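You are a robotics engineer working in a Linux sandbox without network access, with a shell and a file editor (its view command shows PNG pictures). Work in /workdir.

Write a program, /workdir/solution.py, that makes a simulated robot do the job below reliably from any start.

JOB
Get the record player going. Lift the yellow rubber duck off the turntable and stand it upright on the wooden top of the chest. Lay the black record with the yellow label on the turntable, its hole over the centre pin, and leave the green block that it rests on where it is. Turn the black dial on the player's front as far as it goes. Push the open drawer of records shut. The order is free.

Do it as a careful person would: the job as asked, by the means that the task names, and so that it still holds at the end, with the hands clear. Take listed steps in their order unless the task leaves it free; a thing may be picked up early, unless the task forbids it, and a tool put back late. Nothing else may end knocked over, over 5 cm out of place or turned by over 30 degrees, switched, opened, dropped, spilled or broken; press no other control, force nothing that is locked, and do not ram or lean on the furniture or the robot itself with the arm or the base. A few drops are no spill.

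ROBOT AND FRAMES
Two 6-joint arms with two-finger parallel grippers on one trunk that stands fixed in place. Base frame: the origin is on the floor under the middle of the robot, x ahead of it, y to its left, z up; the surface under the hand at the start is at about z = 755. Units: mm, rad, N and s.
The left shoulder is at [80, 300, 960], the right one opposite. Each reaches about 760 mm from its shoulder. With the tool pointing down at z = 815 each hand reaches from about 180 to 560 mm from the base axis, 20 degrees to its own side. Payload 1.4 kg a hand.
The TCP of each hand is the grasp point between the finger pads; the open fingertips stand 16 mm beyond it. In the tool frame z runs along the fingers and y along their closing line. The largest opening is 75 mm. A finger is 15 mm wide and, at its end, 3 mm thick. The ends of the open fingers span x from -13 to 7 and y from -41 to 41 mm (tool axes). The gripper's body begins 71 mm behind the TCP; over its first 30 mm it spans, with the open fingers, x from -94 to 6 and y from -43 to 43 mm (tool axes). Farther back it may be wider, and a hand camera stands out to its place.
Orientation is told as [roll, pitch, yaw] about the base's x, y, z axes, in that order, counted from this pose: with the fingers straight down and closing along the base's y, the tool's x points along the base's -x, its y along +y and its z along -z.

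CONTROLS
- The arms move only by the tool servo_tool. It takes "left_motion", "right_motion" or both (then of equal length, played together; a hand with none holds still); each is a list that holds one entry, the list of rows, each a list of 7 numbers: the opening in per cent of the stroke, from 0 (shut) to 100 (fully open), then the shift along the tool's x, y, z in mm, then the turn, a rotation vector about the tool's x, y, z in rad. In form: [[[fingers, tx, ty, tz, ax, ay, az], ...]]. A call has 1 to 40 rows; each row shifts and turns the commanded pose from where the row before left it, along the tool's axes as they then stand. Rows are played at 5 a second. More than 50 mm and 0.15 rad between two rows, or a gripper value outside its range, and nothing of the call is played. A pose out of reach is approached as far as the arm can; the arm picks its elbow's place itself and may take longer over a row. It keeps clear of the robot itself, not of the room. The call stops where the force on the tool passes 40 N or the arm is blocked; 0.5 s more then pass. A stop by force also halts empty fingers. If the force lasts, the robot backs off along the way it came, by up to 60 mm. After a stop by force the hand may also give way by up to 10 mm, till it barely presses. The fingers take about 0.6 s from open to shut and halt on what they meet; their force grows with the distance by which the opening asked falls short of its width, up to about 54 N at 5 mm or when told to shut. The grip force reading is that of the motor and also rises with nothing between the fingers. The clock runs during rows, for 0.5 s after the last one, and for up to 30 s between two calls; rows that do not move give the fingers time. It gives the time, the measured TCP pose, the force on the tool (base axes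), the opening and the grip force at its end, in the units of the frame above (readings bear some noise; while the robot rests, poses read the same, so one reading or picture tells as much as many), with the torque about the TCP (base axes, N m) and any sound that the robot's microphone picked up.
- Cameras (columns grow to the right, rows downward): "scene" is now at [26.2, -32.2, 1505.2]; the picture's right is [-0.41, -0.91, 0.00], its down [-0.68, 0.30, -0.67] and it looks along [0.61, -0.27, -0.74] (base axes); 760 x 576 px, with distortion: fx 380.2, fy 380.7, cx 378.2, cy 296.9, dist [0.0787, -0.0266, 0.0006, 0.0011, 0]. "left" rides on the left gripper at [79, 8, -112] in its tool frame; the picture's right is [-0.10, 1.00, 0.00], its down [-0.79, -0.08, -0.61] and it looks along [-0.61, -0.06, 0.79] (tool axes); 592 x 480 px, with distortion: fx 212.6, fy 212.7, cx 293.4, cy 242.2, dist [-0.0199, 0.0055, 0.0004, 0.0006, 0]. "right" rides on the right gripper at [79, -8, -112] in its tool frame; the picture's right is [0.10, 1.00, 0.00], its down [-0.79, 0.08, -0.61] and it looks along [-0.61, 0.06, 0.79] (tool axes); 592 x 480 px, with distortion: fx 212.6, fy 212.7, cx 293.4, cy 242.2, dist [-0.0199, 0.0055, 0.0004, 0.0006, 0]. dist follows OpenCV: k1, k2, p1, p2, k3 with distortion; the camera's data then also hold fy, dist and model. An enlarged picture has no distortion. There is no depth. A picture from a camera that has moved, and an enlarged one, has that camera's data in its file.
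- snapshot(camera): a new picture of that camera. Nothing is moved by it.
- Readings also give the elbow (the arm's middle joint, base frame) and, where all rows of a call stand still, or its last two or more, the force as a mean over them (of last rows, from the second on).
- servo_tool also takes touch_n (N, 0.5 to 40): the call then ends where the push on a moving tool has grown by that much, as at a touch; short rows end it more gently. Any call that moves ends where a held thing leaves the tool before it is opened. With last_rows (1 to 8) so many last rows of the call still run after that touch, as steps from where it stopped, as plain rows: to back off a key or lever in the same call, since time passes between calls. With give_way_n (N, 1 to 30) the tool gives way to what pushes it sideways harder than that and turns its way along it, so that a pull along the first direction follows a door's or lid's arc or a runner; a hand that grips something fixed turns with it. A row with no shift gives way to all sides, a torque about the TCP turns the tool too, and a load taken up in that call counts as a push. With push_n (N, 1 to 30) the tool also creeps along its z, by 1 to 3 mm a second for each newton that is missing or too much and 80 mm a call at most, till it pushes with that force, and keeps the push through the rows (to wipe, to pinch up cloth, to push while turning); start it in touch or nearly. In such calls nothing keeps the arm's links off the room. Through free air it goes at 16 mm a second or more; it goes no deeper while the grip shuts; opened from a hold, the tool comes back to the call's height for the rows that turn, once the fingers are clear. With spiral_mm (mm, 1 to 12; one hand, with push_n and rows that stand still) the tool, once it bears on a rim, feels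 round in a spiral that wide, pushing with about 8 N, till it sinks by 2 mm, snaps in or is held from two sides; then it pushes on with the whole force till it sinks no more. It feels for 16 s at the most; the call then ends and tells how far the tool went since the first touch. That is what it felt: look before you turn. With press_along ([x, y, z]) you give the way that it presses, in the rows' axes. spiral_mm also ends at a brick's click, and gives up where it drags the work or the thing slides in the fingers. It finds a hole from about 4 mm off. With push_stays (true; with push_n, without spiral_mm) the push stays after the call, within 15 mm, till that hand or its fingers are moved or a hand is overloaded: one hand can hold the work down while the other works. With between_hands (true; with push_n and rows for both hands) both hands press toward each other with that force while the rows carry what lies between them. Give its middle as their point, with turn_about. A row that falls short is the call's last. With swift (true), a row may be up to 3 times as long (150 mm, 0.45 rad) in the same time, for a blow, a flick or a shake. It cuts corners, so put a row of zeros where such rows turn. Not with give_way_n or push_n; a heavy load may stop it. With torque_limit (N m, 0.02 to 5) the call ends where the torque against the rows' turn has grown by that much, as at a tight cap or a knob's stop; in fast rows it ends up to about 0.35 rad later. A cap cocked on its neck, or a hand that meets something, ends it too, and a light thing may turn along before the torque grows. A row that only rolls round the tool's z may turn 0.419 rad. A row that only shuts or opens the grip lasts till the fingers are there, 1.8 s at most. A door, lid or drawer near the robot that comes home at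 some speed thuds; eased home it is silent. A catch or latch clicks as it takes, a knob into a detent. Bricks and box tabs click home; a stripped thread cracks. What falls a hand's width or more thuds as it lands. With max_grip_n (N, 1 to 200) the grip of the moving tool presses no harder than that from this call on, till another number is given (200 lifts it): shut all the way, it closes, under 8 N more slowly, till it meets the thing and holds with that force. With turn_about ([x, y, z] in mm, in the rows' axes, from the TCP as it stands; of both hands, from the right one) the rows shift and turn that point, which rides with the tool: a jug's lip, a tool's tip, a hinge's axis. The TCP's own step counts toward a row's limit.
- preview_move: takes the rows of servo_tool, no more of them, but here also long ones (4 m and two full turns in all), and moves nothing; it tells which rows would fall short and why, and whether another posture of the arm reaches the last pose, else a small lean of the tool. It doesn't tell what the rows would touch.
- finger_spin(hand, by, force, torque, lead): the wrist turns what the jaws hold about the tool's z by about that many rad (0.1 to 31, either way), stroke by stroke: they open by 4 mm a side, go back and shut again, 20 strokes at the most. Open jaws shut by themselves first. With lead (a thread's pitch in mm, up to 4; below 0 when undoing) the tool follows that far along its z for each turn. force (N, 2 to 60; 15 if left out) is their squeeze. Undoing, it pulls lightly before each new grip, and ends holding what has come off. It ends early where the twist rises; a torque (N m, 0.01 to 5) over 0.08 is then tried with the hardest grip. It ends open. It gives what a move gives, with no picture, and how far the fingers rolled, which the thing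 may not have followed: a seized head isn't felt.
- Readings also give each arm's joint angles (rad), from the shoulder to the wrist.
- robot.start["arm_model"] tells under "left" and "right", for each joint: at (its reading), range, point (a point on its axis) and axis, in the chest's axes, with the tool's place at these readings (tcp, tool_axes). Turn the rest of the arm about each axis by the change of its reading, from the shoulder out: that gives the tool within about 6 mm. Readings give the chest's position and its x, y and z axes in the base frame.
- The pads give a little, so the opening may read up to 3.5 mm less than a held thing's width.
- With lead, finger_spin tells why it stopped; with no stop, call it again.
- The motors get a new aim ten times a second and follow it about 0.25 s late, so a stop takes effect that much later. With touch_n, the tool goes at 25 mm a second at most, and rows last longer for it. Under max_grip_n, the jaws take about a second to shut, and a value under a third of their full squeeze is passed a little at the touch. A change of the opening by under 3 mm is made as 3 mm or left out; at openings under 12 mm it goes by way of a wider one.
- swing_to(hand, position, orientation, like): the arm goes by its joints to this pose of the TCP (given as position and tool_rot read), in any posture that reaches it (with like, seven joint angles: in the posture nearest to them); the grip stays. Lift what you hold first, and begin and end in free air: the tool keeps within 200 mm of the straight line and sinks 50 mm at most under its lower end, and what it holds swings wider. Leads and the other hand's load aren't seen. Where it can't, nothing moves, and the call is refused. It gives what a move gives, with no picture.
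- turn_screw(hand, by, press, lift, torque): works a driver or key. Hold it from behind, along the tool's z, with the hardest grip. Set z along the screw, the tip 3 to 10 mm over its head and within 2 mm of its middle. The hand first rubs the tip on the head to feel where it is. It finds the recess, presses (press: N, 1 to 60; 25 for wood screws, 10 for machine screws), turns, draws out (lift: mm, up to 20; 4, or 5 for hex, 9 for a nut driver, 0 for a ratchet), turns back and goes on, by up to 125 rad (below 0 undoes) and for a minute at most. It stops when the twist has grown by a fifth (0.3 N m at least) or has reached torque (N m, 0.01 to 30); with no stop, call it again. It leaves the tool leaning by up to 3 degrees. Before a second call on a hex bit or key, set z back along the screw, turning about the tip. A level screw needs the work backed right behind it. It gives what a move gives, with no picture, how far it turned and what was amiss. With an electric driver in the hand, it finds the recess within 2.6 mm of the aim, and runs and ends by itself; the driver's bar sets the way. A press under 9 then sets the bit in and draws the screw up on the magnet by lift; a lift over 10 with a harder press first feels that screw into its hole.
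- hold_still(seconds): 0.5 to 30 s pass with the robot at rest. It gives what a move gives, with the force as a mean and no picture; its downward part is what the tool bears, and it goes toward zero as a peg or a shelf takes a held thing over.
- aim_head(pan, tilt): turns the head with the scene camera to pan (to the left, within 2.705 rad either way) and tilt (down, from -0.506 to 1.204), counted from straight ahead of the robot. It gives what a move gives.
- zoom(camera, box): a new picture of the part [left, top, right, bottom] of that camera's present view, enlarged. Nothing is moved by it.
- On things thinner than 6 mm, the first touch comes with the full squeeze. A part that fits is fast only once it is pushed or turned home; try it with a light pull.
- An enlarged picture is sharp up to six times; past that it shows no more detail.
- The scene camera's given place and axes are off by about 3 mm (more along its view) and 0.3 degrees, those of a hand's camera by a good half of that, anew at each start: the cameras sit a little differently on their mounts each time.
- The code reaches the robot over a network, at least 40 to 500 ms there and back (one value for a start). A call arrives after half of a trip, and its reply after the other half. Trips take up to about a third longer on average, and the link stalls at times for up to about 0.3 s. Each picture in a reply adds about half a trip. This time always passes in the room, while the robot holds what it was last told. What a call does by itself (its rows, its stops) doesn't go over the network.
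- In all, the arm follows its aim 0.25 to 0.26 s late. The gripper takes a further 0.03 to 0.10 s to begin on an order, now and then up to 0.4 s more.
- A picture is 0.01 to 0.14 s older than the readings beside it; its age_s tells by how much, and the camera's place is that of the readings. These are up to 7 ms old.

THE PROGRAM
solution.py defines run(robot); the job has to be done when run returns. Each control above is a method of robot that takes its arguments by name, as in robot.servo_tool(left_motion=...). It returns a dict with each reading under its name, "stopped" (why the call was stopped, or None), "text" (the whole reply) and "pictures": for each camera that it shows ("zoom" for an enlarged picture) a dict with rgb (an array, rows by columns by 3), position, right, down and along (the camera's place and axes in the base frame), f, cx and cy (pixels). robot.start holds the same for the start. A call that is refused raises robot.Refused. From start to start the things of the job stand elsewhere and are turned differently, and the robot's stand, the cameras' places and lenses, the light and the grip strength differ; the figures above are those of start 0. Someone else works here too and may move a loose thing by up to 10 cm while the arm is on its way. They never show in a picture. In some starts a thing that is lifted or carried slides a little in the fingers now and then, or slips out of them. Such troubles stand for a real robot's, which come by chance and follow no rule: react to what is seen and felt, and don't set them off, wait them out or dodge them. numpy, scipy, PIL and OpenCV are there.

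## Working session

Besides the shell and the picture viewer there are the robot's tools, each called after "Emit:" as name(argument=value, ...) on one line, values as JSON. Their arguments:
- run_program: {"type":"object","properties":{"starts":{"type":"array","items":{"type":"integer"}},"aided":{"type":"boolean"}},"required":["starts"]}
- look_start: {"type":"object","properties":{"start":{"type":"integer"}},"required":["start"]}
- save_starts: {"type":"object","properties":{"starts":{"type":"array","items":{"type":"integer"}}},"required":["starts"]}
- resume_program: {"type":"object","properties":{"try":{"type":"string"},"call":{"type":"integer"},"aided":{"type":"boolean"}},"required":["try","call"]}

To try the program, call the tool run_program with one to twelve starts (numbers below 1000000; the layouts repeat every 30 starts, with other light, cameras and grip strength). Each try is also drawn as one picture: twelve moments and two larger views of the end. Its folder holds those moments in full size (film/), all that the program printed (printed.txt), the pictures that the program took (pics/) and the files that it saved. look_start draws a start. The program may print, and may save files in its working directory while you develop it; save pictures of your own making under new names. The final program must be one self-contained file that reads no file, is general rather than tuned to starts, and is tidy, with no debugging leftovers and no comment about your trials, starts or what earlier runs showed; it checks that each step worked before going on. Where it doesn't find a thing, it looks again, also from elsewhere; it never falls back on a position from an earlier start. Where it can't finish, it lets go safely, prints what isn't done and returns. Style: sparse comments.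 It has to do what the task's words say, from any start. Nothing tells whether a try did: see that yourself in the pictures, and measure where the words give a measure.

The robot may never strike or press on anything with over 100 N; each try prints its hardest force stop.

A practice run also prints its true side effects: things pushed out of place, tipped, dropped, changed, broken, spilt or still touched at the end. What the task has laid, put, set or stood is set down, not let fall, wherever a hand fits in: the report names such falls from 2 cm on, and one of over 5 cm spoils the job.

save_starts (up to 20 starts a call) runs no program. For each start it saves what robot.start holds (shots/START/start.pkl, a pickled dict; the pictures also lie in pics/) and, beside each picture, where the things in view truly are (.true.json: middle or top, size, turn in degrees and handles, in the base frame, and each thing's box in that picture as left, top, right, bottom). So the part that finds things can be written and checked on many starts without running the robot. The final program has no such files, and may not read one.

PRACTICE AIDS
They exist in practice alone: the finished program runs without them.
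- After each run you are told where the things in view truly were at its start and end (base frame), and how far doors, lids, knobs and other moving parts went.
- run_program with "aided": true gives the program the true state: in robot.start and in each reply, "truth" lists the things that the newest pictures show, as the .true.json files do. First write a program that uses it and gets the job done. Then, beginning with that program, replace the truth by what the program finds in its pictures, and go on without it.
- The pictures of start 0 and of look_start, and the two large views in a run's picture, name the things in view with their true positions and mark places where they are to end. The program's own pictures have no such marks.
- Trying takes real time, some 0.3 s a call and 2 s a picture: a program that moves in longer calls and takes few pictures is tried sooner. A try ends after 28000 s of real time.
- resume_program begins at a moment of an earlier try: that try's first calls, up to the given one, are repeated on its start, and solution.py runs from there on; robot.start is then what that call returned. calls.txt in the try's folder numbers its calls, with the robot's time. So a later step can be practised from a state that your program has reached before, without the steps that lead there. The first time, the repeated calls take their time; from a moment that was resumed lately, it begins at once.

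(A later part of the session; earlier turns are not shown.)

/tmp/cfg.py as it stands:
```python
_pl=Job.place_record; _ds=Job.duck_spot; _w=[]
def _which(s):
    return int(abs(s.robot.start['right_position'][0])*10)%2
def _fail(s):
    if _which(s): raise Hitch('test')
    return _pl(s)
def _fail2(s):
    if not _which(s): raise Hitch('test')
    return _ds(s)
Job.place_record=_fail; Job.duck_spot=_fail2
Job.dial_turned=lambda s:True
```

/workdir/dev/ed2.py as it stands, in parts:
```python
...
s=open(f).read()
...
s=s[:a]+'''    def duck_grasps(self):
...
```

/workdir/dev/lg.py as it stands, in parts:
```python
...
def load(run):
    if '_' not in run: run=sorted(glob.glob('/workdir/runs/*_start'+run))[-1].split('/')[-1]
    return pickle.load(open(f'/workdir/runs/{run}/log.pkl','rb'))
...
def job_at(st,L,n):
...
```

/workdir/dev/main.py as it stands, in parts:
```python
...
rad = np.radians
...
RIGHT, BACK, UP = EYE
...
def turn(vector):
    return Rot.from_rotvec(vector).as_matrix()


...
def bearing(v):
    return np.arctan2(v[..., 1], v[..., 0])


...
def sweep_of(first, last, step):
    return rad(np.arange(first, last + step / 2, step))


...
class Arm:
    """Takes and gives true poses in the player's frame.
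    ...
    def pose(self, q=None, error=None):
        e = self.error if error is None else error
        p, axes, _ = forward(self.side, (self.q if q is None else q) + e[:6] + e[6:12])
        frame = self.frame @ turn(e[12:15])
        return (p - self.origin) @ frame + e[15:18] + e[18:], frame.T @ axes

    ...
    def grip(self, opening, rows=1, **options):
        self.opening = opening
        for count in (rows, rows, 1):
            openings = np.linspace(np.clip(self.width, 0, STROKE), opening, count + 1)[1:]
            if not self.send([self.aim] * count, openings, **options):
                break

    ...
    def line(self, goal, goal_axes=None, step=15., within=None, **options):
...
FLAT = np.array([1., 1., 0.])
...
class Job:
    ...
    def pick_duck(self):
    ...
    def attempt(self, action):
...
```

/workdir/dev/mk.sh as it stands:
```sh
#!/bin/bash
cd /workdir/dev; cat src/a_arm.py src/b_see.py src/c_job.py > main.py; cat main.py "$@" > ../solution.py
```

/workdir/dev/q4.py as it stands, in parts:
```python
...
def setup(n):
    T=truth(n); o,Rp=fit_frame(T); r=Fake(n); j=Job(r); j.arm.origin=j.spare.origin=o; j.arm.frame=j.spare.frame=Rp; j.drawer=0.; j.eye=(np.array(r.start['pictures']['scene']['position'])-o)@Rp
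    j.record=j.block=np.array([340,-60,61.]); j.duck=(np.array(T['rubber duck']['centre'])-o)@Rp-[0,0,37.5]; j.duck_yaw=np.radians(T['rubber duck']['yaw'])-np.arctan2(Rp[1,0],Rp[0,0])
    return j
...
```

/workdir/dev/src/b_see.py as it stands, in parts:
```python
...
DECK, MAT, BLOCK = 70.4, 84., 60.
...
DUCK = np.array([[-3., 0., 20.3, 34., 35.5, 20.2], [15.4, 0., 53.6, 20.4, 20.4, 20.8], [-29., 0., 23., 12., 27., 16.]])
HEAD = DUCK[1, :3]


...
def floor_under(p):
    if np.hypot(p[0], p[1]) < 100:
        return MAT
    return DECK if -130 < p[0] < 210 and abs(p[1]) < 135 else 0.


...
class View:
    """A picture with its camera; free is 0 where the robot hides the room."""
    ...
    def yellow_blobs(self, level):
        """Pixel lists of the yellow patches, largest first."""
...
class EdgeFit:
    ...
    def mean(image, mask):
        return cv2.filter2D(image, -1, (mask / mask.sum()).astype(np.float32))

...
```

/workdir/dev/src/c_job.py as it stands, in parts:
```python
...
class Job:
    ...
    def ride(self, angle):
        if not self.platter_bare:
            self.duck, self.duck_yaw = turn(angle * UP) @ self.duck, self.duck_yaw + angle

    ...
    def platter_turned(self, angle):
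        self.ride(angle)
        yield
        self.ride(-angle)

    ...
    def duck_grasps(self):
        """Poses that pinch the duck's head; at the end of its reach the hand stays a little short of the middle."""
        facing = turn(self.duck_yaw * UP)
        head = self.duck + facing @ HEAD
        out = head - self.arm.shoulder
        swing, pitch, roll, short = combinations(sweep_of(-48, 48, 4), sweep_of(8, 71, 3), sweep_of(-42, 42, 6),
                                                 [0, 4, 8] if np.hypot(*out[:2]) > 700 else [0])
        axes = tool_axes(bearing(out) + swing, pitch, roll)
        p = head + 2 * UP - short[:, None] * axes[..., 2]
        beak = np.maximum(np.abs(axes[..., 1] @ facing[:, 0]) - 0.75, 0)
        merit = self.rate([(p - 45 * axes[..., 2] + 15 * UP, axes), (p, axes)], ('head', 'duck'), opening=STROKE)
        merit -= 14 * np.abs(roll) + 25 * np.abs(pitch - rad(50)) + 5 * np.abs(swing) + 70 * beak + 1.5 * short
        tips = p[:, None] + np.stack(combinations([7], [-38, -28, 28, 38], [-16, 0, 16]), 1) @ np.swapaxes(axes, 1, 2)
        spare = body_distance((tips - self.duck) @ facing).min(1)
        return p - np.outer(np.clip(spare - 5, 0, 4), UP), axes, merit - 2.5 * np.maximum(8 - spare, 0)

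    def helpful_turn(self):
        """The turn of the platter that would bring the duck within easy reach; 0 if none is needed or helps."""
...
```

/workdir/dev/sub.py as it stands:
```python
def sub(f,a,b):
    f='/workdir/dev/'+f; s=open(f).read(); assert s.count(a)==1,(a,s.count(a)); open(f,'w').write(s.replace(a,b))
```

```bash
cd /workdir/dev; cat > q15.py <<'E'
from lg import *
import os
O=[]
for r in sorted(glob.glob('/workdir/runs/01[2-9]_*')+glob.glob('/workdir/runs/02*_*')):
    if not os.path.exists(r+'/log.pkl'): continue
    try: st,L=load(r.split('/')[-1])
    except Exception as e: continue
    for n,l in enumerate(L):
        if l[0]=='servo_tool' and 'grip' in l[3][:10] and 'duck' in l[3] and 35<l[2]['right_width']<50 and l[2]['right_grasp_force']>5:
            j=job_at(st,L,n+1); p,A=j.arm.pose(); F=turn(j.duck_yaw*UP)
            h=(j.duck+F@HEAD-p)@A; y=A[:,1]@F; y*=np.sign(y[0]); z=A[:,2]@F
            ws=[]; slip=''
            for m in L[n:]:
                if m[0]!='servo_tool': continue
                if m[2]['stopped']: slip='SLIP'; break
                if max(r_[0] for r_ in m[1]['right_motion'][0])>0: break
                ws.append(m[2]['right_width'])
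            O.append((abs(d(bearing(y))),d(np.arcsin(y[2])),abs(d(bearing(z))),ws[0],ws[-1],d(np.arcsin(-z[2])),r.split('/')[-1],slip))
for o in sorted(O): print('close az %3.0f el %3.0f approach %3.0f w %.1f>%.1f pitch %.0f %s %s'%o)
E
python q15.py; python lg.py 020_start105 2 700 38 55 50
```

```text
close az   6 el -11 approach 102 w 46.0>46.0 pitch 26 014_start55 
close az   8 el  -5 approach 100 w 47.4>46.8 pitch 23 014_start56 
close az   8 el  -6 approach 100 w 47.5>47.5 pitch 23 017_start26 
close az   9 el  -5 approach 102 w 47.5>47.5 pitch 23 018_start26 
close az   9 el  -6 approach 102 w 47.5>47.5 pitch 23 019_start26 
close az   9 el  -6 approach 102 w 47.5>47.5 pitch 23 016_start26 
close az  13 el  -6 approach 105 w 47.7>47.7 pitch 17 014_start63 
close az  17 el -39 approach 124 w 45.2>45.2 pitch 20 013_start42 
close az  17 el -11 approach  87 w 42.1>42.1 pitch 50 016_start15 
close az  18 el -21 approach  94 w 46.1>46.1 pitch 44 016_start10 
close az  19 el -21 approach  93 w 45.8>46.1 pitch 44 018_start10 
close az  19 el -21 approach  93 w 46.4>45.8 pitch 44 015_start10 
close az  19 el -20 approach  93 w 46.1>44.8 pitch 45 017_start10 
close az  27 el  -0 approach  63 w 47.6>47.6 pitch 49 012_start45 
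close az  32 el  -1 approach  58 w 47.0>47.0 pitch 26 012_start31 
close az  35 el -28 approach  66 w 45.8>45.8 pitch 20 020_start103 
close az  35 el  -0 approach  55 w 47.0>47.0 pitch 50 012_start48 
close az  37 el -12 approach  68 w 45.8>45.8 pitch 50 020_start105 
close az  37 el -10 approach  61 w 46.5>46.5 pitch 38 017_start5 
close az  37 el -10 approach  60 w 46.2>46.2 pitch 38 016_start5 
close az  37 el  -9 approach  60 w 46.5>46.5 pitch 38 015_start5 
close az  38 el -12 approach  67 w 45.6>45.6 pitch 50 020_start105 SLIP
close az  38 el -11 approach  66 w 46.2>46.2 pitch 50 015_start2 
close az  38 el   0 approach 128 w 46.2>46.2 pitch 22 012_start33 
close az  39 el -12 approach  65 w 45.6>45.6 pitch 49 020_start105 SLIP
close az  39 el -11 approach  65 w 46.2>46.2 pitch 51 016_start2 
close az  40 el -10 approach 135 w 45.1>45.1 pitch 26 020_start100 
close az  41 el  18 approach 115 w 42.3>42.3 pitch 41 012_start40 
close az  42 el  -8 approach  57 w 46.0>46.0 pitch 50 016_start15 
close az  43 el   0 approach  47 w 46.3>46.3 pitch 23 020_start101 
close az  43 el -40 approach 147 w 45.4>45.4 pitch 16 013_start43 
close az  44 el  -0 approach  46 w 46.4>46.4 pitch 23 018_start11 SLIP
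close az  45 el  -0 approach  45 w 46.2>46.2 pitch 23 020_start110 
close az  45 el  -5 approach  49 w 46.2>46.2 pitch 38 012_start35 
close az  45 el   0 approach  45 w 46.0>46.0 pitch 23 017_start11 
close az  45 el  -0 approach 135 w 43.9>43.9 pitch 8 014_start69 
close az  47 el  -8 approach  52 w 45.6>45.6 pitch 50 017_start18 
close az  47 el  -8 approach  52 w 45.3>45.3 pitch 50 020_start108 
close az  47 el  11 approach  39 w 41.2>41.2 pitch 16 013_start77 
close az  48 el  -5 approach 140 w 45.3>45.3 pitch 23 014_start53 
close az  48 el  -7 approach  51 w 45.6>45.6 pitch 50 016_start18 
close az  49 el   0 approach  41 w 46.2>46.2 pitch 29 015_start24 SLIP
close az  49 el  -7 approach  50 w 46.0>46.0 pitch 50 018_start18 
close az  49 el   6 approach  39 w 42.1>42.1 pitch 17 015_start17 
close az  49 el  12 approach  37 w 43.0>40.6 pitch 17 013_start47 
close az  50 el   0 approach 139 w 42.3>42.3 pitch 50 012_start32 
close az  50 el   0 approach  40 w 42.0>42.0 pitch 26 013_start50 
close az  50 el   0 approach  40 w 45.8>45.8 pitch 29 014_start54 
close az  50 el   0 approach  40 w 42.5>42.2 pitch 17 020_start107 
close az  52 el -11 approach 156 w 41.3>41.3 pitch 50 014_start59 
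close az  53 el  -0 approach  37 w 45.6>45.4 pitch 26 014_start68 
close az  54 el  -0 approach  36 w 45.1>45.1 pitch 27 015_start8 SLIP
close az  55 el  -0 approach 145 w 43.4>43.4 pitch 26 013_start36 
close az  55 el  -0 approach  35 w 45.0>41.9 pitch 23 015_start8 
close az  55 el  -0 approach 145 w 44.1>44.1 pitch 29 012_start34 
close az  61 el   0 approach 151 w 42.1>42.1 pitch 26 013_start52 
close az  61 el  -5 approach 153 w 42.1>42.1 pitch 26 014_start66 
close az  62 el  -0 approach 152 w 42.6>42.0 pitch 23 015_start24 
close az  62 el  11 approach 147 w 37.2>36.4 pitch 23 013_start38 
close az  67 el  -5 approach 160 w 42.1>42.1 pitch 32 020_start102 
close az  68 el  19 approach   7 w 39.8>39.8 pitch 38 012_start41 
close az  72 el -27 approach 175 w 43.9>43.9 pitch 23 013_start44 
close az  75 el -11 approach 170 w 41.6>41.6 pitch 23 019_start14 SLIP
close az  75 el -10 approach 170 w 41.6>40.7 pitch 23 017_start14 
close az  75 el -11 approach 170 w 41.6>41.1 pitch 23 016_start14 
close az  76 el -11 approach 171 w 41.6>41.6 pitch 23 018_start14 
close az  76 el  -0 approach  15 w 42.2>42.2 pitch 50 016_start21 
close az  76 el  -0 approach  14 w 42.2>42.2 pitch 50 018_start21 
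close az  76 el   0 approach 166 w 42.1>42.1 pitch 32 014_start72 
close az  76 el   0 approach  13 w 41.9>41.9 pitch 50 020_start111 
close az  77 el -12 approach  17 w 41.0>40.3 pitch 20 013_start46 
close az  78 el  -5 approach 170 w 42.0>42.0 pitch 20 020_start104 
close az  79 el -16 approach  19 w 39.3>39.2 pitch 24 020_start106 
close az  81 el   0 approach   9 w 41.8>41.8 pitch 49 016_start21 
close az  84 el  -6 approach   7 w 41.3>41.3 pitch 13 012_start30 
close az  85 el -16 approach  10 w 41.2>40.9 pitch 17 013_start58 
close az  88 el   0 approach   2 w 42.3>41.6 pitch 49 014_start57 
close az  88 el -17 approach   8 w 40.2>40.2 pitch 20 013_start61 
close az  88 el  12 approach   2 w 41.2>41.2 pitch 17 014_start60 
```

View /workdir/dev/t.jpg

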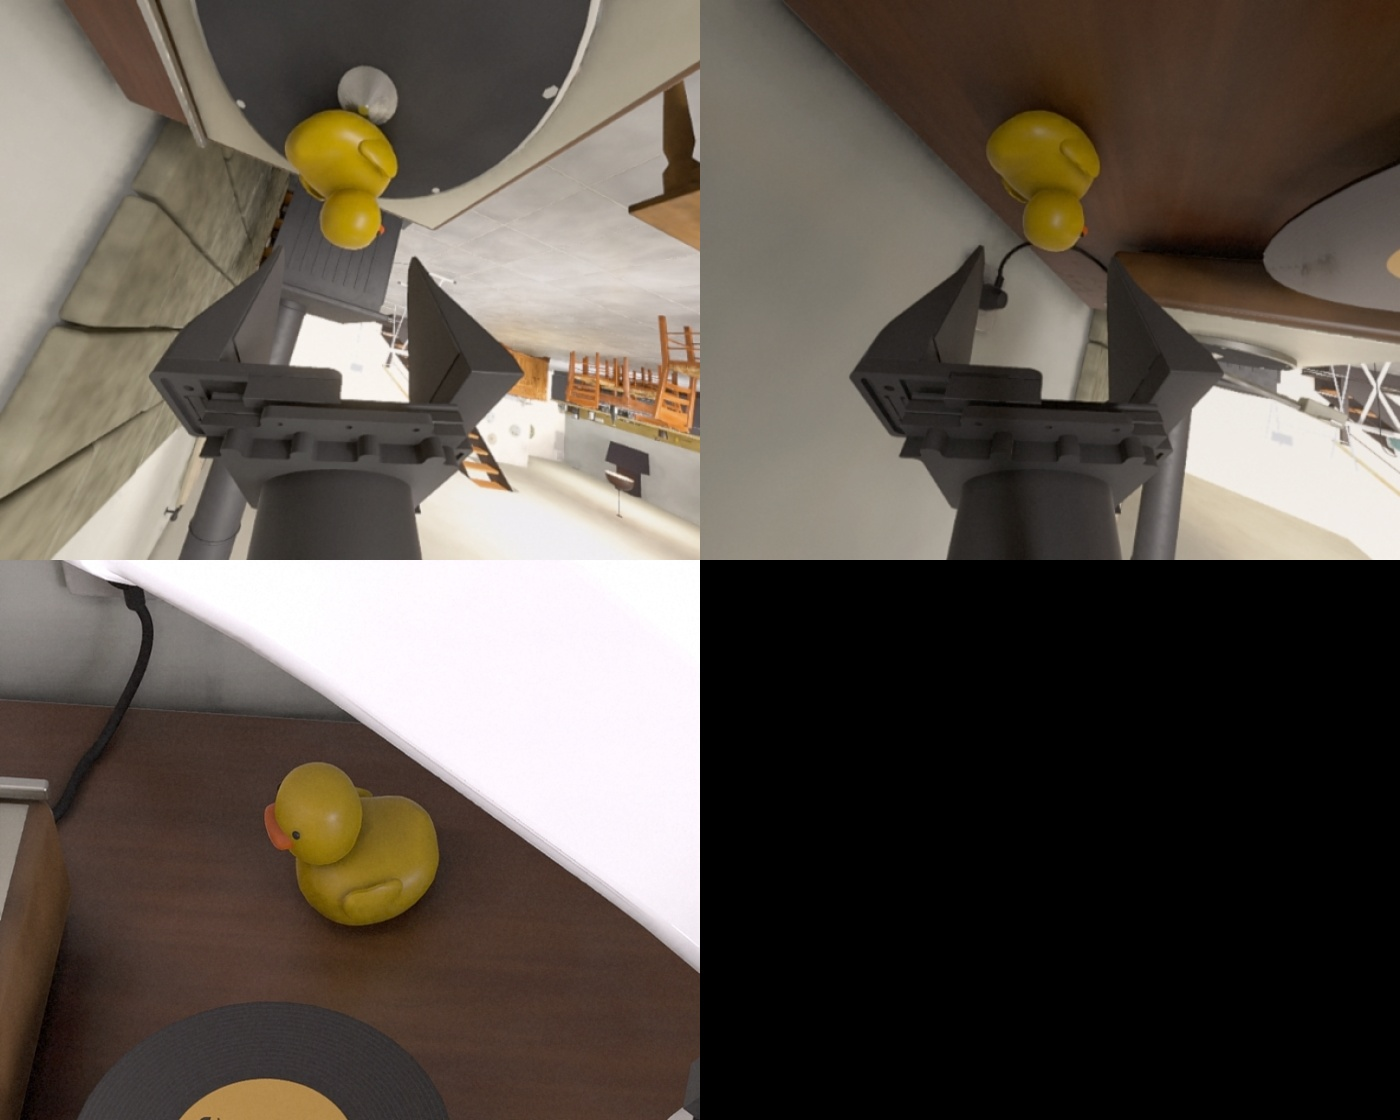

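```bash
cd /workdir/dev; cat > hook_grip.py <<'E'

_grip=Arm.grip; _FORCE=[20]
def _gr(s,opening,rows=1,**k):
    if 'max_grip_n' in k: k['max_grip_n']=_FORCE[0]
    return _grip(s,opening,rows,**k)
Arm.grip=_gr
def _blob(s):
    v=View(s.robot.snapshot(camera='right')['pictures']['right']); b=v.yellow_blobs(0.4)[0]
    return np.r_[b.mean(0),np.sqrt(len(b)),s.arm.width]
def _trial(s):
    arm=s.arm; o=[]
    try:
        s.platter_bare=False; s.pick_duck(); p,axes=arm.pose(); b0=_blob(s); o.append('w%.1f F%.0f'%(arm.width,arm.squeeze))
        down=p+(MAT-(p+axes@s.hold[0])[2])*UP+10*axes[:,2]*FLAT
        for c in range(3):
            for _ in range(3):
                arm.line(p+20*UP,axes,step=25); arm.line(p-20*UP,axes,step=25)
            o.append(str(_blob(s)-b0))
        arm.line(down+8*UP,axes,within=4); arm.line(down-4*UP,axes,step=4); s.held,arm.load=None,None
        arm.grip(66,rows=3); arm.line(down-65*axes[:,2]+25*UP)
    finally: print('G',_FORCE[0],*o)
def _work(s):
    s.attempt(s.survey); s.attempt(s.calibrate)
    for f in FORCES:
        _FORCE[0]=f; s.attempt(lambda:_trial(s)); s.attempt(s.survey)
        if s.duck is None or floor_under(s.duck)!=MAT: break
Job.work=_work
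E
echo "FORCES=(20,200,9)" > /tmp/cfg.py; ./mk.sh hook.py /tmp/cfg.py hook_grip.py
```

```text
(no output)
```

Emit:
run_program(starts=[11,15,24,14,21,26], aided=true)

```text
start 11: the program ran to its end; ended at 208 s after 138 calls; force stops 0; side effects: none; picture: runs/021_start11/film.png
truly, at the start (base frame, mm): rubber duck middle [673.0, -74.0, 879.0], turned 22.0 degrees; music chest top top [555.0, -223.0, 758.0], turned -141.0 degrees; valse record middle [395.0, -199.0, 819.0], turned -51.0 degrees; turntable top [698.0, -34.0, 842.0], turned -141.0 degrees; record player dial middle [494.0, -11.0, 798.0], turned to 0.0 degrees (shut 0.0, open 60.0); records drawer middle [651.0, 4.0, 629.0], slid to 70.0 (shut 0.0, open 299.0); block of soap middle [395.0, -199.0, 788.0], turned -51.0 degrees; tone arm middle [596.0, -155.0, 872.0], turned to -13.6 degrees (shut -14.0, open 0.0); tone arm pivot middle [630.0, -197.0, 857.0], turned to 0.0 degrees (shut 0.0, open 36.0); cards drawer middle [357.0, -321.0, 629.0], slid to 0.0 (shut 0.0, open 299.0); record player plug middle [690.0, -391.0, 858.0], turned -141.0 degrees; record player cord middle [687.0, -311.0, 775.0]; record player middle [667.0, -59.0, 800.0], turned -141.0 degrees; turntable middle [698.0, -34.0, 836.0], turned to 0.0 degrees (shut 0.0, open 360.0); maps drawer middle [357.0, -321.0, 477.0], slid to 0.0 (shut 0.0, open 299.0); java record middle [664.0, -167.0, 593.0], turned 145.0 degrees
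truly, at the end (base frame, mm): rubber duck middle [654.0, -79.0, 879.0], turned 35.0 degrees; music chest top top [555.0, -223.0, 758.0], turned -141.0 degrees; valse record middle [395.0, -199.0, 819.0], turned -51.0 degrees; turntable top [698.0, -34.0, 842.0], turned -138.0 degrees; record player dial middle [494.0, -11.0, 798.0], turned to 0.0 degrees (shut 0.0, open 60.0); records drawer middle [651.0, 4.0, 629.0], slid to 70.0 (shut 0.0, open 299.0); tone arm pivot middle [630.0, -197.0, 857.0], turned to 0.0 degrees (shut 0.0, open 36.0); tone arm middle [596.0, -155.0, 872.0], turned to -13.7 degrees (shut -14.0, open 0.0); record player plug middle [690.0, -391.0, 858.0], turned -141.0 degrees; block of soap middle [395.0, -199.0, 788.0], turned -51.0 degrees; record player cord middle [687.0, -311.0, 775.0]; record player middle [667.0, -59.0, 800.0], turned -141.0 degrees; turntable middle [698.0, -34.0, 836.0], turned to -3.6 degrees (shut 0.0, open 360.0); cards drawer middle [357.0, -321.0, 629.0], slid to 0.0 (shut 0.0, open 299.0); java record middle [664.0, -167.0, 593.0], turned 145.0 degrees
truly, parts that move: record player dial turns from 0 (shut) to 60 (open) degrees: 0 at the start, 0 to 0 on the way, 0 at the end; records drawer slides from 0 (shut) to 299 (open) mm: 70 at the start, 70 to 70 on the way, 70 at the end; tone arm turns from -14 (shut) to 0 (open) degrees: -13.6 at the start, -13.7 to -13.6 on the way, -13.7 at the end; tone arm pivot turns from 0 (shut) to 36 (open) degrees: 0 at the start, 0 to 0 on the way, 0 at the end; cards drawer slides from 0 (shut) to 299 (open) mm: 0 at the start, 0 to 0 on the way, 0 at the end; turntable turns from 0 (shut) to 360 (open) degrees: 0 at the start, -3.6 to 7.7 on the way, -3.6 at the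 end; maps drawer slides from 0 (shut) to 299 (open) mm: 0 at the start, 0 to 0 on the way, 0 at the end; candles drawer slides from 0 (shut) to 299 (open) mm: 0 at the start, 0 to 0 on the way, 0 at the end
G 20 w39.1 F16 [-1.5  2.7  0.5  0. ] [-2.6  4.8  1.1  0. ] [-2.   2.4  2.6 -0.7]
G 200 w41.4 F52 [1.8 0.2 1.8 0. ] [1.7 0.4 1.5 0. ] [2.1 0.5 1.6 0. ]
G 9 w41.8 F12 [2.2 0.7 2.4 0. ] [1.6 1.3 1.1 0. ] [2.4 1.4 2.3 0. ]
Not done: the drawer is not shut; the duck is not stood on the chest; the record is not on the pin; the dial is not at its stop.

start 15: the program ran to its end; ended at 209 s after 127 calls; force stops 0; side effects: none; picture: runs/021_start15/film.png
truly, at the start (base frame, mm): rubber duck middle [542.0, -570.0, 877.0], turned 65.0 degrees; music chest top top [282.0, -658.0, 755.0], turned -174.0 degrees; valse record middle [161.0, -551.0, 816.0], turned -84.0 degrees; turntable top [505.0, -577.0, 839.0], turned -174.0 degrees; record player dial middle [346.0, -447.0, 795.0], turned to 0.0 degrees (shut 0.0, open 60.0); records drawer middle [485.0, -520.0, 626.0], slid to 70.0 (shut 0.0, open 299.0); block of soap middle [161.0, -551.0, 785.0], turned -84.0 degrees; tone arm middle [353.0, -623.0, 869.0], turned to -13.8 degrees (shut -14.0, open 0.0); tone arm pivot middle [359.0, -677.0, 854.0], turned to -0.0 degrees (shut 0.0, open 36.0); record player cord middle [345.0, -803.0, 772.0]; record player plug middle [303.0, -873.0, 855.0], turned -174.0 degrees; cards drawer middle [62.0, -632.0, 626.0], slid to 0.0 (shut 0.0, open 299.0); record player middle [465.0, -581.0, 797.0], turned -174.0 degrees; turntable middle [505.0, -577.0, 833.0], turned to 0.0 degrees (shut 0.0, open 360.0); tango record middle [386.0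, -480.0, 590.0], turned -76.0 degrees; candle snuffer middle [436.0, 309.0, 472.0], turned 101.0 degrees
truly, at the end (base frame, mm): rubber duck middle [545.0, -557.0, 876.0], turned 17.0 degrees; music chest top top [282.0, -658.0, 755.0], turned -174.0 degrees; valse record middle [161.0, -551.0, 816.0], turned -84.0 degrees; turntable top [505.0, -577.0, 839.0], turned 175.0 degrees; record player dial middle [346.0, -447.0, 795.0], turned to 0.0 degrees (shut 0.0, open 60.0); records drawer middle [485.0, -520.0, 626.0], slid to 70.0 (shut 0.0, open 299.0)
truly, parts that move: record player dial turns from 0 (shut) to 60 (open) degrees: 0 at the start, 0 to 0 on the way, 0 at the end; records drawer slides from 0 (shut) to 299 (open) mm: 70 at the start, 70 to 70 on the way, 70 at the end; tone arm turns from -14 (shut) to 0 (open) degrees: -13.8 at the start, -13.8 to -13.7 on the way, -13.7 at the end; tone arm pivot turns from 0 (shut) to 36 (open) degrees: -0 at the start, -0 to -0 on the way, 0 at the end; cards drawer slides from 0 (shut) to 299 (open) mm: 0 at the start, 0 to 0 on the way, 0 at the end; turntable turns from 0 (shut) to 360 (open) degrees: 0 at the start, 0 to 11.7 on the way, 11 at the end; maps drawer slides from 0 (shut) to 299 (open) mm: 0 at the start, 0 to 0 on the way, 0 at the end; candles drawer slides from 0 (shut) to 299 (open) mm: 0 at the start, 0 to 0 on the way, 0 at the end
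G 20 w46.0 F17 [ 3.3  1.5 -2.3 -0.8]
Hitch: the hand has lost its load.
G 200 w42.1 F54 [ 0.8  0.4 -0.6  0. ] [ 1.2  0.3 -1.4  0. ] [ 0.7  0.8 -0.3  0. ]
G 9 w42.1 F9 [0.2 0.  0.6 0. ] [ 0.1 -0.9  0.3  0. ] [-0.6 -0.3  1.9  0. ]
Not done: the drawer is not shut; the duck is not stood on the chest; the record is not on the pin; the dial is not at its stop.

start 24: the program ran to its end; ended at 174 s after 140 calls; force stops 0; side effects: none; picture: runs/021_start24/film.png
truly, at the start (base frame, mm): rubber duck middle [730.0, -187.0, 878.0], turned 48.0 degrees; valse record middle [451.0, -395.0, 817.0], turned -51.0 degrees; turntable top [754.0, -230.0, 840.0], turned -141.0 degrees; record player dial middle [549.0, -207.0, 796.0], turned to 0.0 degrees (shut 0.0, open 60.0); records drawer middle [706.0, -192.0, 628.0], slid to 70.0 (shut 0.0, open 299.0); block of soap middle [451.0, -395.0, 786.0], turned -51.0 degrees; tone arm middle [651.0, -351.0, 870.0], turned to -13.6 degrees (shut -14.0, open 0.0); cards drawer middle [412.0, -517.0, 628.0], slid to 0.0 (shut 0.0, open 299.0); record player middle [722.0, -255.0, 798.0], turned -141.0 degrees; turntable middle [754.0, -230.0, 835.0], turned to -0.0 degrees (shut 0.0, open 360.0); tango record middle [601.0, -214.0, 591.0], turned -43.0 degrees; record player cord middle [742.0, -507.0, 773.0]; java record middle [719.0, -363.0, 591.0], turned 145.0 degrees; record player plug middle [745.0, -588.0, 856.0], turned -141.0 degrees
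truly, at the end (base frame, mm): rubber duck middle [722.0, -182.0, 878.0], turned 38.0 degrees; music chest top top [610.0, -419.0, 756.0], turned -141.0 degrees; valse record middle [451.0, -395.0, 817.0], turned -51.0 degrees; turntable top [754.0, -230.0, 840.0], turned -154.0 degrees; record player dial middle [549.0, -207.0, 796.0], turned to 0.0 degrees (shut 0.0, open 60.0); records drawer middle [706.0, -192.0, 628.0], slid to 70.0 (shut 0.0, open 299.0); tone arm middle [651.0, -351.0, 871.0], turned to -13.7 degrees (shut -14.0, open 0.0); tone arm pivot middle [686.0, -393.0, 855.0], turned to 0.0 degrees (shut 0.0, open 36.0); record player plug middle [745.0, -588.0, 856.0], turned -141.0 degrees; block of soap middle [451.0, -395.0, 786.0], turned -51.0 degrees; record player cord middle [742.0, -507.0, 773.0]; turntable middle [754.0, -230.0, 835.0], turned to 12.5 degrees (shut 0.0, open 360.0); record player middle [722.0, -255.0, 798.0], turned -141.0 degrees
truly, parts that move: record player dial turns from 0 (shut) to 60 (open) degrees: 0 at the start, 0 to 0 on the way, 0 at the end; records drawer slides from 0 (shut) to 299 (open) mm: 70 at the start, 70 to 70 on the way, 70 at the end; tone arm turns from -14 (shut) to 0 (open) degrees: -13.6 at the start, -13.7 to -13.6 on the way, -13.7 at the end; cards drawer slides from 0 (shut) to 299 (open) mm: 0 at the start, 0 to 0 on the way, 0 at the end; turntable turns from 0 (shut) to 360 (open) degrees: -0 at the start, -0.3 to 13.3 on the way, 12.5 at the end; tone arm pivot turns from 0 (shut) to 36 (open) degrees: 0 at the start, 0 to 0 on the way, 0 at the end
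G 20 w45.6 F16 [0.5 2.4 0.5 0. ] [-0.4  2.  -0.3  0. ] [-0.5  2.1 -1.8  0. ]
G 200 w42.3 F53 [ 0.8  4.3 -3.6  0. ] [ 2.9  4.1 -5.7  0. ] [-0.4  3.6 -2.6  0. ]
G 9 w42.3 F11 [ 4.   7.7 -5.9  0. ] [ 4.2  9.3 -6.2  0. ] [ 4.7  6.4 -6.1  0. ]
Not done: the drawer is not shut; the duck is not stood on the chest; the record is not on the pin; the dial is not at its stop.

start 14: the program ran to its end; ended at 180 s after 144 calls; force stops 0; side effects: none; picture: runs/021_start14/film.png
truly, at the start (base frame, mm): rubber duck middle [761.0, -158.0, 881.0], turned -177.0 degrees; valse record middle [440.0, -324.0, 820.0], turned -46.0 degrees; turntable top [726.0, -130.0, 843.0], turned -136.0 degrees; record player dial middle [520.0, -126.0, 799.0], turned to 0.0 degrees (shut 0.0, open 60.0); records drawer middle [674.0, -97.0, 631.0], slid to 70.0 (shut 0.0, open 299.0); block of soap middle [440.0, -324.0, 789.0], turned -46.0 degrees; tone arm middle [636.0, -260.0, 874.0], turned to -13.6 degrees (shut -14.0, open 0.0); tone arm pivot middle [674.0, -299.0, 858.0], turned to 0.0 degrees (shut 0.0, open 36.0); cards drawer middle [413.0, -448.0, 631.0], slid to 0.0 (shut 0.0, open 299.0); record player middle [697.0, -158.0, 802.0], turned -136.0 degrees; turntable middle [726.0, -130.0, 838.0], turned to 0.0 degrees (shut 0.0, open 360.0); record player cord middle [741.0, -406.0, 776.0]; tango record middle [572.0, -128.0, 595.0], turned -38.0 degrees; java record middle [704.0, -265.0, 595.0], turned 150.0 degrees; maps drawer middle [413.0, -448.0, 479.0], slid to 0.0 (shut 0.0, open 299.0)
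truly, at the end (base frame, mm): rubber duck middle [756.0, -171.0, 881.0], turned -173.0 degrees; music chest top top [601.0, -332.0, 760.0], turned -136.0 degrees; valse record middle [440.0, -324.0, 820.0], turned -46.0 degrees; turntable top [726.0, -130.0, 843.0], turned -132.0 degrees; record player dial middle [520.0, -126.0, 799.0], turned to 0.0 degrees (shut 0.0, open 60.0); records drawer middle [674.0, -97.0, 631.0], slid to 70.0 (shut 0.0, open 299.0); tone arm middle [636.0, -260.0, 874.0], turned to -13.7 degrees (shut -14.0, open 0.0); tone arm pivot middle [674.0, -299.0, 858.0], turned to 0.0 degrees (shut 0.0, open 36.0); record player plug middle [752.0, -487.0, 859.0], turned -136.0 degrees; turntable middle [726.0, -130.0, 838.0], turned to -4.2 degrees (shut 0.0, open 360.0); record player middle [697.0, -158.0, 802.0], turned -136.0 degrees; block of soap middle [440.0, -324.0, 789.0], turned -46.0 degrees; record player cord middle [741.0, -406.0, 776.0]
truly, parts that move: record player dial turns from 0 (shut) to 60 (open) degrees: 0 at the start, 0 to 0 on the way, 0 at the end; records drawer slides from 0 (shut) to 299 (open) mm: 70 at the start, 70 to 70 on the way, 70 at the end; tone arm turns from -14 (shut) to 0 (open) degrees: -13.6 at the start, -13.7 to -13.6 on the way, -13.7 at the end; tone arm pivot turns from 0 (shut) to 36 (open) degrees: 0 at the start, 0 to 0 on the way, 0 at the end; cards drawer slides from 0 (shut) to 299 (open) mm: 0 at the start, 0 to 0 on the way, 0 at the end; turntable turns from 0 (shut) to 360 (open) degrees: 0 at the start, -4.7 to 0.4 on the way, -4.2 at the end; maps drawer slides from 0 (shut) to 299 (open) mm: 0 at the start, 0 to 0 on the way, 0 at the end
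G 20 w41.6 F16 [-0.  -0.3 -1.2  0. ] [-0.2  0.4  0.1  0. ] [-0.1 -0.2 -0.9  0. ]
G 200 w41.6 F58 [-0.2  0.4 -0.1  0. ] [-0.3  0.2 -0.3 -0.2] [-0.2  0.1 -0.2 -0.2]
G 9 w42.0 F11 [-0.2  0.1 -0.3  0. ] [-0.3  0.1 -0.4  0. ] [-0.3  0.  -0.5  0. ]
Not done: the drawer is not shut; the duck is not stood on the chest; the record is not on the pin; the dial is not at its stop.

start 21: the program ran to its end; ended at 189 s after 136 calls; force stops 0; side effects: none; picture: runs/021_start21/film.png
truly, at the start (base frame, mm): rubber duck middle [560.0, -553.0, 888.0], turned -4.0 degrees; music chest top top [321.0, -667.0, 766.0], turned -174.0 degrees; valse record middle [199.0, -562.0, 827.0], turned -84.0 degrees; turntable top [544.0, -585.0, 850.0], turned -174.0 degrees; record player dial middle [384.0, -456.0, 806.0], turned to 0.0 degrees (shut 0.0, open 60.0); records drawer middle [523.0, -528.0, 637.0], slid to 70.0 (shut 0.0, open 299.0); block of soap middle [199.0, -562.0, 796.0], turned -84.0 degrees; tone arm middle [393.0, -632.0, 880.0], turned to -13.6 degrees (shut -14.0, open 0.0); tone arm pivot middle [399.0, -686.0, 865.0], turned to 0.0 degrees (shut 0.0, open 36.0); cards drawer middle [101.0, -644.0, 637.0], slid to 0.0 (shut 0.0, open 299.0); record player cord middle [385.0, -813.0, 783.0]; record player plug middle [344.0, -882.0, 866.0], turned -174.0 degrees; record player middle [504.0, -589.0, 808.0], turned -174.0 degrees; turntable middle [544.0, -585.0, 844.0], turned to 0.0 degrees (shut 0.0, open 360.0); tango record middle [424.0, -489.0, 601.0], turned -76.0 degrees; maps drawer middle [101.0, -644.0, 485.0], slid to 0.0 (shut 0.0, open 299.0)
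truly, at the end (base frame, mm): rubber duck middle [566.0, -555.0, 887.0], turned -11.0 degrees; music chest top top [321.0, -667.0, 766.0], turned -174.0 degrees; valse record middle [199.0, -562.0, 827.0], turned -84.0 degrees; turntable top [544.0, -585.0, 850.0], turned 158.0 degrees; record player dial middle [384.0, -456.0, 806.0], turned to 0.0 degrees (shut 0.0, open 60.0); records drawer middle [523.0, -528.0, 637.0], slid to 70.0 (shut 0.0, open 299.0)
truly, parts that move: record player dial turns from 0 (shut) to 60 (open) degrees: 0 at the start, 0 to 0 on the way, 0 at the end; records drawer slides from 0 (shut) to 299 (open) mm: 70 at the start, 70 to 70 on the way, 70 at the end; tone arm turns from -14 (shut) to 0 (open) degrees: -13.6 at the start, -13.7 to -13.6 on the way, -13.7 at the end; tone arm pivot turns from 0 (shut) to 36 (open) degrees: 0 at the start, 0 to 0 on the way, 0 at the end; cards drawer slides from 0 (shut) to 299 (open) mm: 0 at the start, 0 to 0 on the way, 0 at the end; turntable turns from 0 (shut) to 360 (open) degrees: 0 at the start, 0 to 28.4 on the way, 27.7 at the end; maps drawer slides from 0 (shut) to 299 (open) mm: 0 at the start, 0 to 0 on the way, 0 at the end; candles drawer slides from 0 (shut) to 299 (open) mm: 0 at the start, 0 to 0 on the way, 0 at the end
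G 20 w42.2 F17 [-0.   0.   0.1  0. ] [-0.  -0.  -0.1  0. ] [-0.  -0.1 -0.   0. ]
G 200 w41.8 F58 [-0.1  0.1  0.   0. ] [-0.1  0.  -0.3  0. ] [-0.2 -0.  -0.1  0. ]
G 9 w42.2 F8 [-0.1  0.   0.   0. ] [-0.1  0.1  0.   0. ] [-0.  0.  0.  0.]
Not done: the drawer is not shut; the duck is not stood on the chest; the record is not on the pin; the dial is not at its stop.

start 26: the program ran to its end; ended at 176 s after 138 calls; force stops 0; side effects: none; picture: runs/021_start26/film.png
truly, at the start (base frame, mm): rubber duck middle [711.0, -88.0, 876.0], turned 101.0 degrees; valse record middle [452.0, -332.0, 815.0], turned -44.0 degrees; turntable top [730.0, -127.0, 838.0], turned -134.0 degrees; record player dial middle [524.0, -132.0, 794.0], turned to 0.0 degrees (shut 0.0, open 60.0); records drawer middle [678.0, -97.0, 626.0], slid to 70.0 (shut 0.0, open 299.0); block of soap middle [452.0, -332.0, 784.0], turned -44.0 degrees; tone arm middle [645.0, -261.0, 868.0], turned to -13.6 degrees (shut -14.0, open 0.0); tone arm pivot middle [685.0, -298.0, 853.0], turned to 0.0 degrees (shut 0.0, open 36.0); cards drawer middle [430.0, -458.0, 626.0], slid to 0.0 (shut 0.0, open 299.0); record player middle [702.0, -156.0, 796.0], turned -134.0 degrees; turntable middle [730.0, -127.0, 833.0], turned to -0.0 degrees (shut 0.0, open 360.0); tango record middle [576.0, -132.0, 589.0], turned -36.0 degrees; record player plug middle [769.0, -483.0, 854.0], turned -134.0 degrees; java record middle [713.0, -264.0, 589.0], turned 152.0 degrees; maps drawer middle [430.0, -458.0, 474.0], slid to 0.0 (shut 0.0, open 299.0)
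truly, at the end (base frame, mm): rubber duck middle [703.0, -94.0, 876.0], turned 102.0 degrees; music chest top top [613.0, -334.0, 754.0], turned -134.0 degrees; valse record middle [452.0, -332.0, 815.0], turned -44.0 degrees; turntable top [730.0, -127.0, 838.0], turned -143.0 degrees; record player dial middle [524.0, -132.0, 794.0], turned to 0.0 degrees (shut 0.0, open 60.0); records drawer middle [678.0, -97.0, 626.0], slid to 70.0 (shut 0.0, open 299.0); tone arm middle [645.0, -261.0, 869.0], turned to -13.7 degrees (shut -14.0, open 0.0); tone arm pivot middle [685.0, -298.0, 853.0], turned to 0.0 degrees (shut 0.0, open 36.0); turntable middle [730.0, -127.0, 833.0], turned to 8.9 degrees (shut 0.0, open 360.0); record player plug middle [769.0, -483.0, 854.0], turned -134.0 degrees; record player middle [702.0, -156.0, 796.0], turned -134.0 degrees; block of soap middle [452.0, -332.0, 784.0], turned -44.0 degrees; record player cord middle [756.0, -403.0, 771.0]
truly, parts that move: record player dial turns from 0 (shut) to 60 (open) degrees: 0 at the start, 0 to 0 on the way, 0 at the end; records drawer slides from 0 (shut) to 299 (open) mm: 70 at the start, 70 to 70 on the way, 70 at the end; tone arm turns from -14 (shut) to 0 (open) degrees: -13.6 at the start, -13.7 to -13.6 on the way, -13.7 at the end; tone arm pivot turns from 0 (shut) to 36 (open) degrees: 0 at the start, 0 to 0 on the way, 0 at the end; cards drawer slides from 0 (shut) to 299 (open) mm: 0 at the start, 0 to 0 on the way, 0 at the end; turntable turns from 0 (shut) to 360 (open) degrees: -0 at the start, -0.4 to 8.9 on the way, 8.9 at the end; maps drawer slides from 0 (shut) to 299 (open) mm: 0 at the start, 0 to 0 on the way, 0 at the end
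G 20 w47.5 F18 [ 0.   0.2 -0.4  0. ] [ 0.1  0.3 -0.7  0. ] [ 0.1  0.3 -0.5  0. ]
G 200 w46.7 F51 [ 0.   0.3 -0.3  0. ] [ 0.1  0.2 -0.3  0. ] [ 0.1  0.2 -0.3  0. ]
G 9 w47.0 F10 [-0.   0.3 -0.2  0. ] [ 0.   0.2 -0.3  0. ] [-0.   0.2 -0.2  0. ]
Not done: the drawer is not shut; the duck is not stood on the chest; the record is not on the pin; the dial is not at its stop.
```

```bash
cd /workdir/dev; python - <<'E'
from sub import sub
C='src/c_job.py'
sub(C,'''        beak = np.maximum(np.abs(axes[..., 1] @ facing[:, 0]) - 0.75, 0)
''','')
sub(C,''' + 5 * np.abs(swing) + 70 * beak + 1.5 * short
''',''' + 5 * np.abs(swing) + 1.5 * short
        # A pad that meets the beak at a slant twists the duck out of the grip.
        merit -= np.interp(np.abs(axes[..., 1] @ facing[:, 0]), np.cos(rad([72, 56, 26, 12])), [0, 45, 45, 8])
''')
E
./mk.sh hook.py; cat q4.py | head -20; cat > q16.py <<'E'
from q4 import *
def show(j):
    p,A,m=j.duck_grasps(); i=m.argmax(); F=turn(j.duck_yaw*UP); h=(j.duck+F@HEAD-p[i])@A[i]
    return 'm%.0f th%.0f ap%.0f pit%.0f el%.0f h%s'%(m[i],d(np.arccos(abs(A[i][:,1]@F[:,0]))),abs(d(bearing(A[i][:,2]@F))),d(np.arcsin(-A[i][2,2])),d(np.arcsin(A[i][2,1])),h[[0,2]].round())
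for n in ss[int(sys.argv[1])::2]:
    j=setup(n); j.drawer=0.; o=[show(j)]; a=j.helpful_turn()
    if a: j.ride(a); o+=['turn %.0f'%d(a),show(j)]
    print(n,*o)
E
python q16.py 0 > /tmp/a0 & python q16.py 1 > /tmp/a1; wait; sort -n /tmp/a0 /tmp/a1
```

```text
from fake import *
def setup(n):
    T=truth(n); o,Rp=fit_frame(T); r=Fake(n); j=Job(r); j.arm.origin=j.spare.origin=o; j.arm.frame=j.spare.frame=Rp; j.drawer=0.; j.eye=(np.array(r.start['pictures']['scene']['position'])-o)@Rp
    j.record=j.block=np.array([340,-60,61.]); j.duck=(np.array(T['rubber duck']['centre'])-o)@Rp-[0,0,37.5]; j.duck_yaw=np.radians(T['rubber duck']['yaw'])-np.arctan2(Rp[1,0],Rp[0,0])
    return j
def beside(j,q,targets):
    centres, radii, _ = j.arm.balls(q, whole=True,opening=2,load=np.zeros((0,4)))
    ahead = centres - j.eye; u=unit(targets-j.eye)
    along=ahead@u
    return (np.sqrt(np.maximum((ahead**2).sum(-1)-along**2,0))-radii).min(-1)
if __name__=='__main__':
  for n in ss:
    j=setup(n); print(n,'sh',j.arm.shoulder.round(),'eye',j.eye.round(),end=' '); j.duck=np.array([330,140,0.])
    heading, pitch, lean = combinations(rad(np.arange(20, 240, 3)), rad(np.arange(2, 14, 1.5)), rad([-4, 0, 4]))
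    for side in (-np.pi/2,np.pi/2):
        best=[]
        for bias in rad(np.arange(-30,61,15)):
            g=j.record_grasps(heading,pitch,side+lean,bias+0*lean)[3]
            p,ax,m=j.record_rests(heading,pitch,side+lean,74*np.array([np.sin(bias),0,np.cos(bias)])); i=m.argmax()
            best.append((g.max()+m.max(),g.max(),m.max(),d(bias),d(heading[g.argmax()]),d(heading[i]),d(pitch[i]),beside(j,j.arm.solve(p[i]+20*UP,ax[i])[0],120*UP)))
0 m-61 th6 ap86 pit14 el6 h[2. 8.] turn -80 m-3 th88 ap0 pit20 el6 h[-2. -1.]
1 m1 th90 ap7 pit20 el17 h[-1. -0.]
2 m16 th12 ap106 pit50 el11 h[1. 1.]
3 m-9 th15 ap106 pit17 el-6 h[-1. -0.]
4 m-18 th18 ap108 pit11 el6 h[-2. -0.] turn -20 m21 th77 ap169 pit23 el6 h[-1. -0.]
5 m19 th73 ap28 pit32 el15 h[-2. -1.]
6 m-2 th11 ap101 pit17 el-6 h[-1. -0.] turn 60 m17 th86 ap176 pit29 el-0 h[-0. -0.]
7 m12 th72 ap164 pit23 el-6 h[-2. -1.]
8 m-12 th14 ap104 pit17 el-6 h[-1. -0.] turn -20 m10 th12 ap91 pit23 el-11 h[-2. -1.]
9 m-inf th79 ap8 pit8 el-41 h[1. 0.] turn -160 m14 th78 ap171 pit29 el-5 h[-0. -0.]
10 m15 th12 ap90 pit32 el-10 h[-1. -0.]
11 m2 th80 ap6 pit41 el-5 h[-1. -1.] turn -40 m19 th88 ap4 pit32 el10 h[-2. -1.]
12 m-18 th12 ap90 pit17 el11 h[-2. -1.] turn -100 m17 th72 ap165 pit29 el-5 h[-1. -1.]
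13 m-56 th50 ap144 pit20 el22 h[-1.  8.] turn 120 m16 th75 ap20 pit23 el11 h[-2. -1.]
14 m14 th76 ap169 pit23 el6 h[-1. -0.]
15 m16 th12 ap101 pit50 el-11 h[1. 1.]
16 m15 th81 ap14 pit23 el11 h[-2. -1.]
17 m-67 th50 ap38 pit17 el6 h[-1.  8.] turn 40 m-27 th3 ap87 pit17 el0 h[1. 4.]
18 m16 th12 ap100 pit50 el11 h[1. 1.]
20 m-7 th13 ap77 pit11 el0 h[-1. -0.] turn -40 m19 th85 ap5 pit23 el0 h[-2. -1.]
21 m34 th80 ap10 pit50 el0 h[-1. -1.]
22 m1 th12 ap102 pit29 el-10 h[-1. -0.]
23 m-18 th72 ap154 pit23 el17 h[2. 1.] turn 40 m12 th86 ap176 pit23 el0 h[-1. -1.]
24 m-1 th12 ap78 pit11 el0 h[-1. -0.] turn 100 m23 th74 ap168 pit38 el-5 h[-0. -0.]
25 m13 th72 ap164 pit23 el6 h[-2. -1.]
26 m14 th12 ap90 pit29 el-10 h[-1. -1.]
27 m35 th87 ap3 pit50 el-0 h[-1. -2.]
28 m-7 th83 ap13 pit17 el17 h[-2. -1.]
29 m27 th90 ap180 pit50 el0 h[0. 0.]
```

```bash
cd /workdir/dev; python - <<'E'
from sub import sub
C='src/c_job.py'
sub(C,'''np.interp(np.abs(axes[..., 1] @ facing[:, 0]), np.cos(rad([72, 56, 26, 12])), [0, 45, 45, 8])''','''np.interp(np.abs(axes[..., 1] @ facing @ BEAK), np.cos(rad([74, 56, 24, 6])), [0, 40, 40, 8])''')
sub('src/b_see.py','HEAD = DUCK[1, :3]\n','HEAD, BEAK = DUCK[1, :3], np.array([0.99, 0., -0.14])\n')
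E
./mk.sh hook.py; python q16.py 0 > /tmp/a0 & python q16.py 1 > /tmp/a1; wait; sort -n /tmp/a0 /tmp/a1; cat > q17.py <<'E'
from q4 import *
for n in (17,0,28,1):
    j=setup(n); o=[]
    for a in sweep_of(-120,120,10):
        with j.platter_turned(a): o.append(max(j.duck_grasps()[2].max(),-99))
    print(n,np.array(o).round().astype(int))
E
python q17.py
```

```text
0 m-71 th6 ap86 pit14 el6 h[2. 8.] turn -80 m-3 th88 ap0 pit20 el6 h[-2. -1.]
1 m1 th90 ap7 pit20 el17 h[-1. -0.]
2 m19 th15 ap106 pit50 el15 h[-0. -0.]
3 m-13 th15 ap106 pit17 el-6 h[-1. -0.]
4 m-18 th19 ap108 pit11 el12 h[-2. -0.] turn -20 m21 th77 ap169 pit23 el6 h[-1. -0.]
5 m17 th76 ap24 pit29 el16 h[-2. -1.]
6 m-5 th11 ap101 pit17 el-6 h[-1. -0.] turn 60 m17 th86 ap176 pit29 el-0 h[-0. -0.]
7 m10 th76 ap168 pit23 el-6 h[-1. -0.]
8 m-14 th20 ap112 pit26 el-11 h[-1. -1.] turn -20 m10 th12 ap91 pit23 el-11 h[-2. -1.]
9 m-inf th79 ap8 pit8 el-41 h[1. 0.] turn -160 m14 th78 ap171 pit29 el-5 h[-0. -0.]
10 m18 th14 ap98 pit41 el-13 h[-1. -1.]
11 m2 th80 ap6 pit41 el-5 h[-1. -1.] turn -40 m19 th88 ap4 pit32 el10 h[-2. -1.]
12 m-18 th12 ap90 pit17 el11 h[-2. -1.] turn -80 m14 th88 ap178 pit29 el0 h[-1. -0.]
13 m-51 th50 ap144 pit20 el22 h[-1.  8.] turn 120 m15 th76 ap16 pit23 el6 h[-2. -1.]
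14 m14 th76 ap169 pit23 el6 h[-1. -0.]
15 m18 th15 ap109 pit50 el-15 h[-0. -0.]
16 m15 th81 ap14 pit23 el11 h[-2. -1.]
17 m-62 th50 ap38 pit17 el6 h[-1.  8.] turn 40 m-29 th3 ap87 pit17 el0 h[1. 4.]
18 m18 th15 ap108 pit50 el15 h[-0. -0.]
20 m-17 th45 ap45 pit26 el0 h[-1. -1.] turn -40 m19 th85 ap5 pit23 el0 h[-2. -1.]
21 m34 th80 ap10 pit50 el0 h[-1. -1.]
22 m0 th12 ap102 pit29 el-10 h[-1. -0.]
23 m-17 th20 ap98 pit38 el-19 h[-1. -1.] turn 40 m12 th86 ap176 pit23 el0 h[-1. -1.]
24 m-10 th11 ap82 pit11 el-6 h[-2. -0.] turn 100 m23 th74 ap168 pit35 el-5 h[-0. -0.]
25 m13 th78 ap168 pit23 el0 h[-0. -0.]
26 m14 th12 ap90 pit29 el-10 h[-1. -1.]
27 m35 th87 ap3 pit50 el-0 h[-1. -2.]
28 m-7 th83 ap13 pit17 el17 h[-2. -1.]
29 m27 th90 ap180 pit50 el0 h[0. 0.]
17 [-99 -99 -99 -99 -99 -99 -99 -99 -94 -72 -52 -60 -62 -60 -57 -35 -29 -38 -60 -62 -59 -76 -63 -61 -78]
0 [-31 -16 -10  -4  -3  -4 -19 -47 -51 -54 -53 -54 -71 -78 -99 -99 -99 -99 -99 -99 -99 -99 -99 -99 -99]
28 [-22 -10  -4   0   3  -4 -29 -19 -27 -15  -5  -1  -7 -17 -25 -43 -74 -92 -99 -99 -99 -99 -99 -99 -99]
1 [-26 -21  -6   3   4   5  -8 -30 -12 -11  -2   3   1  -3  -7 -30 -59 -78 -96 -99 -99 -99 -99 -99 -99]
```

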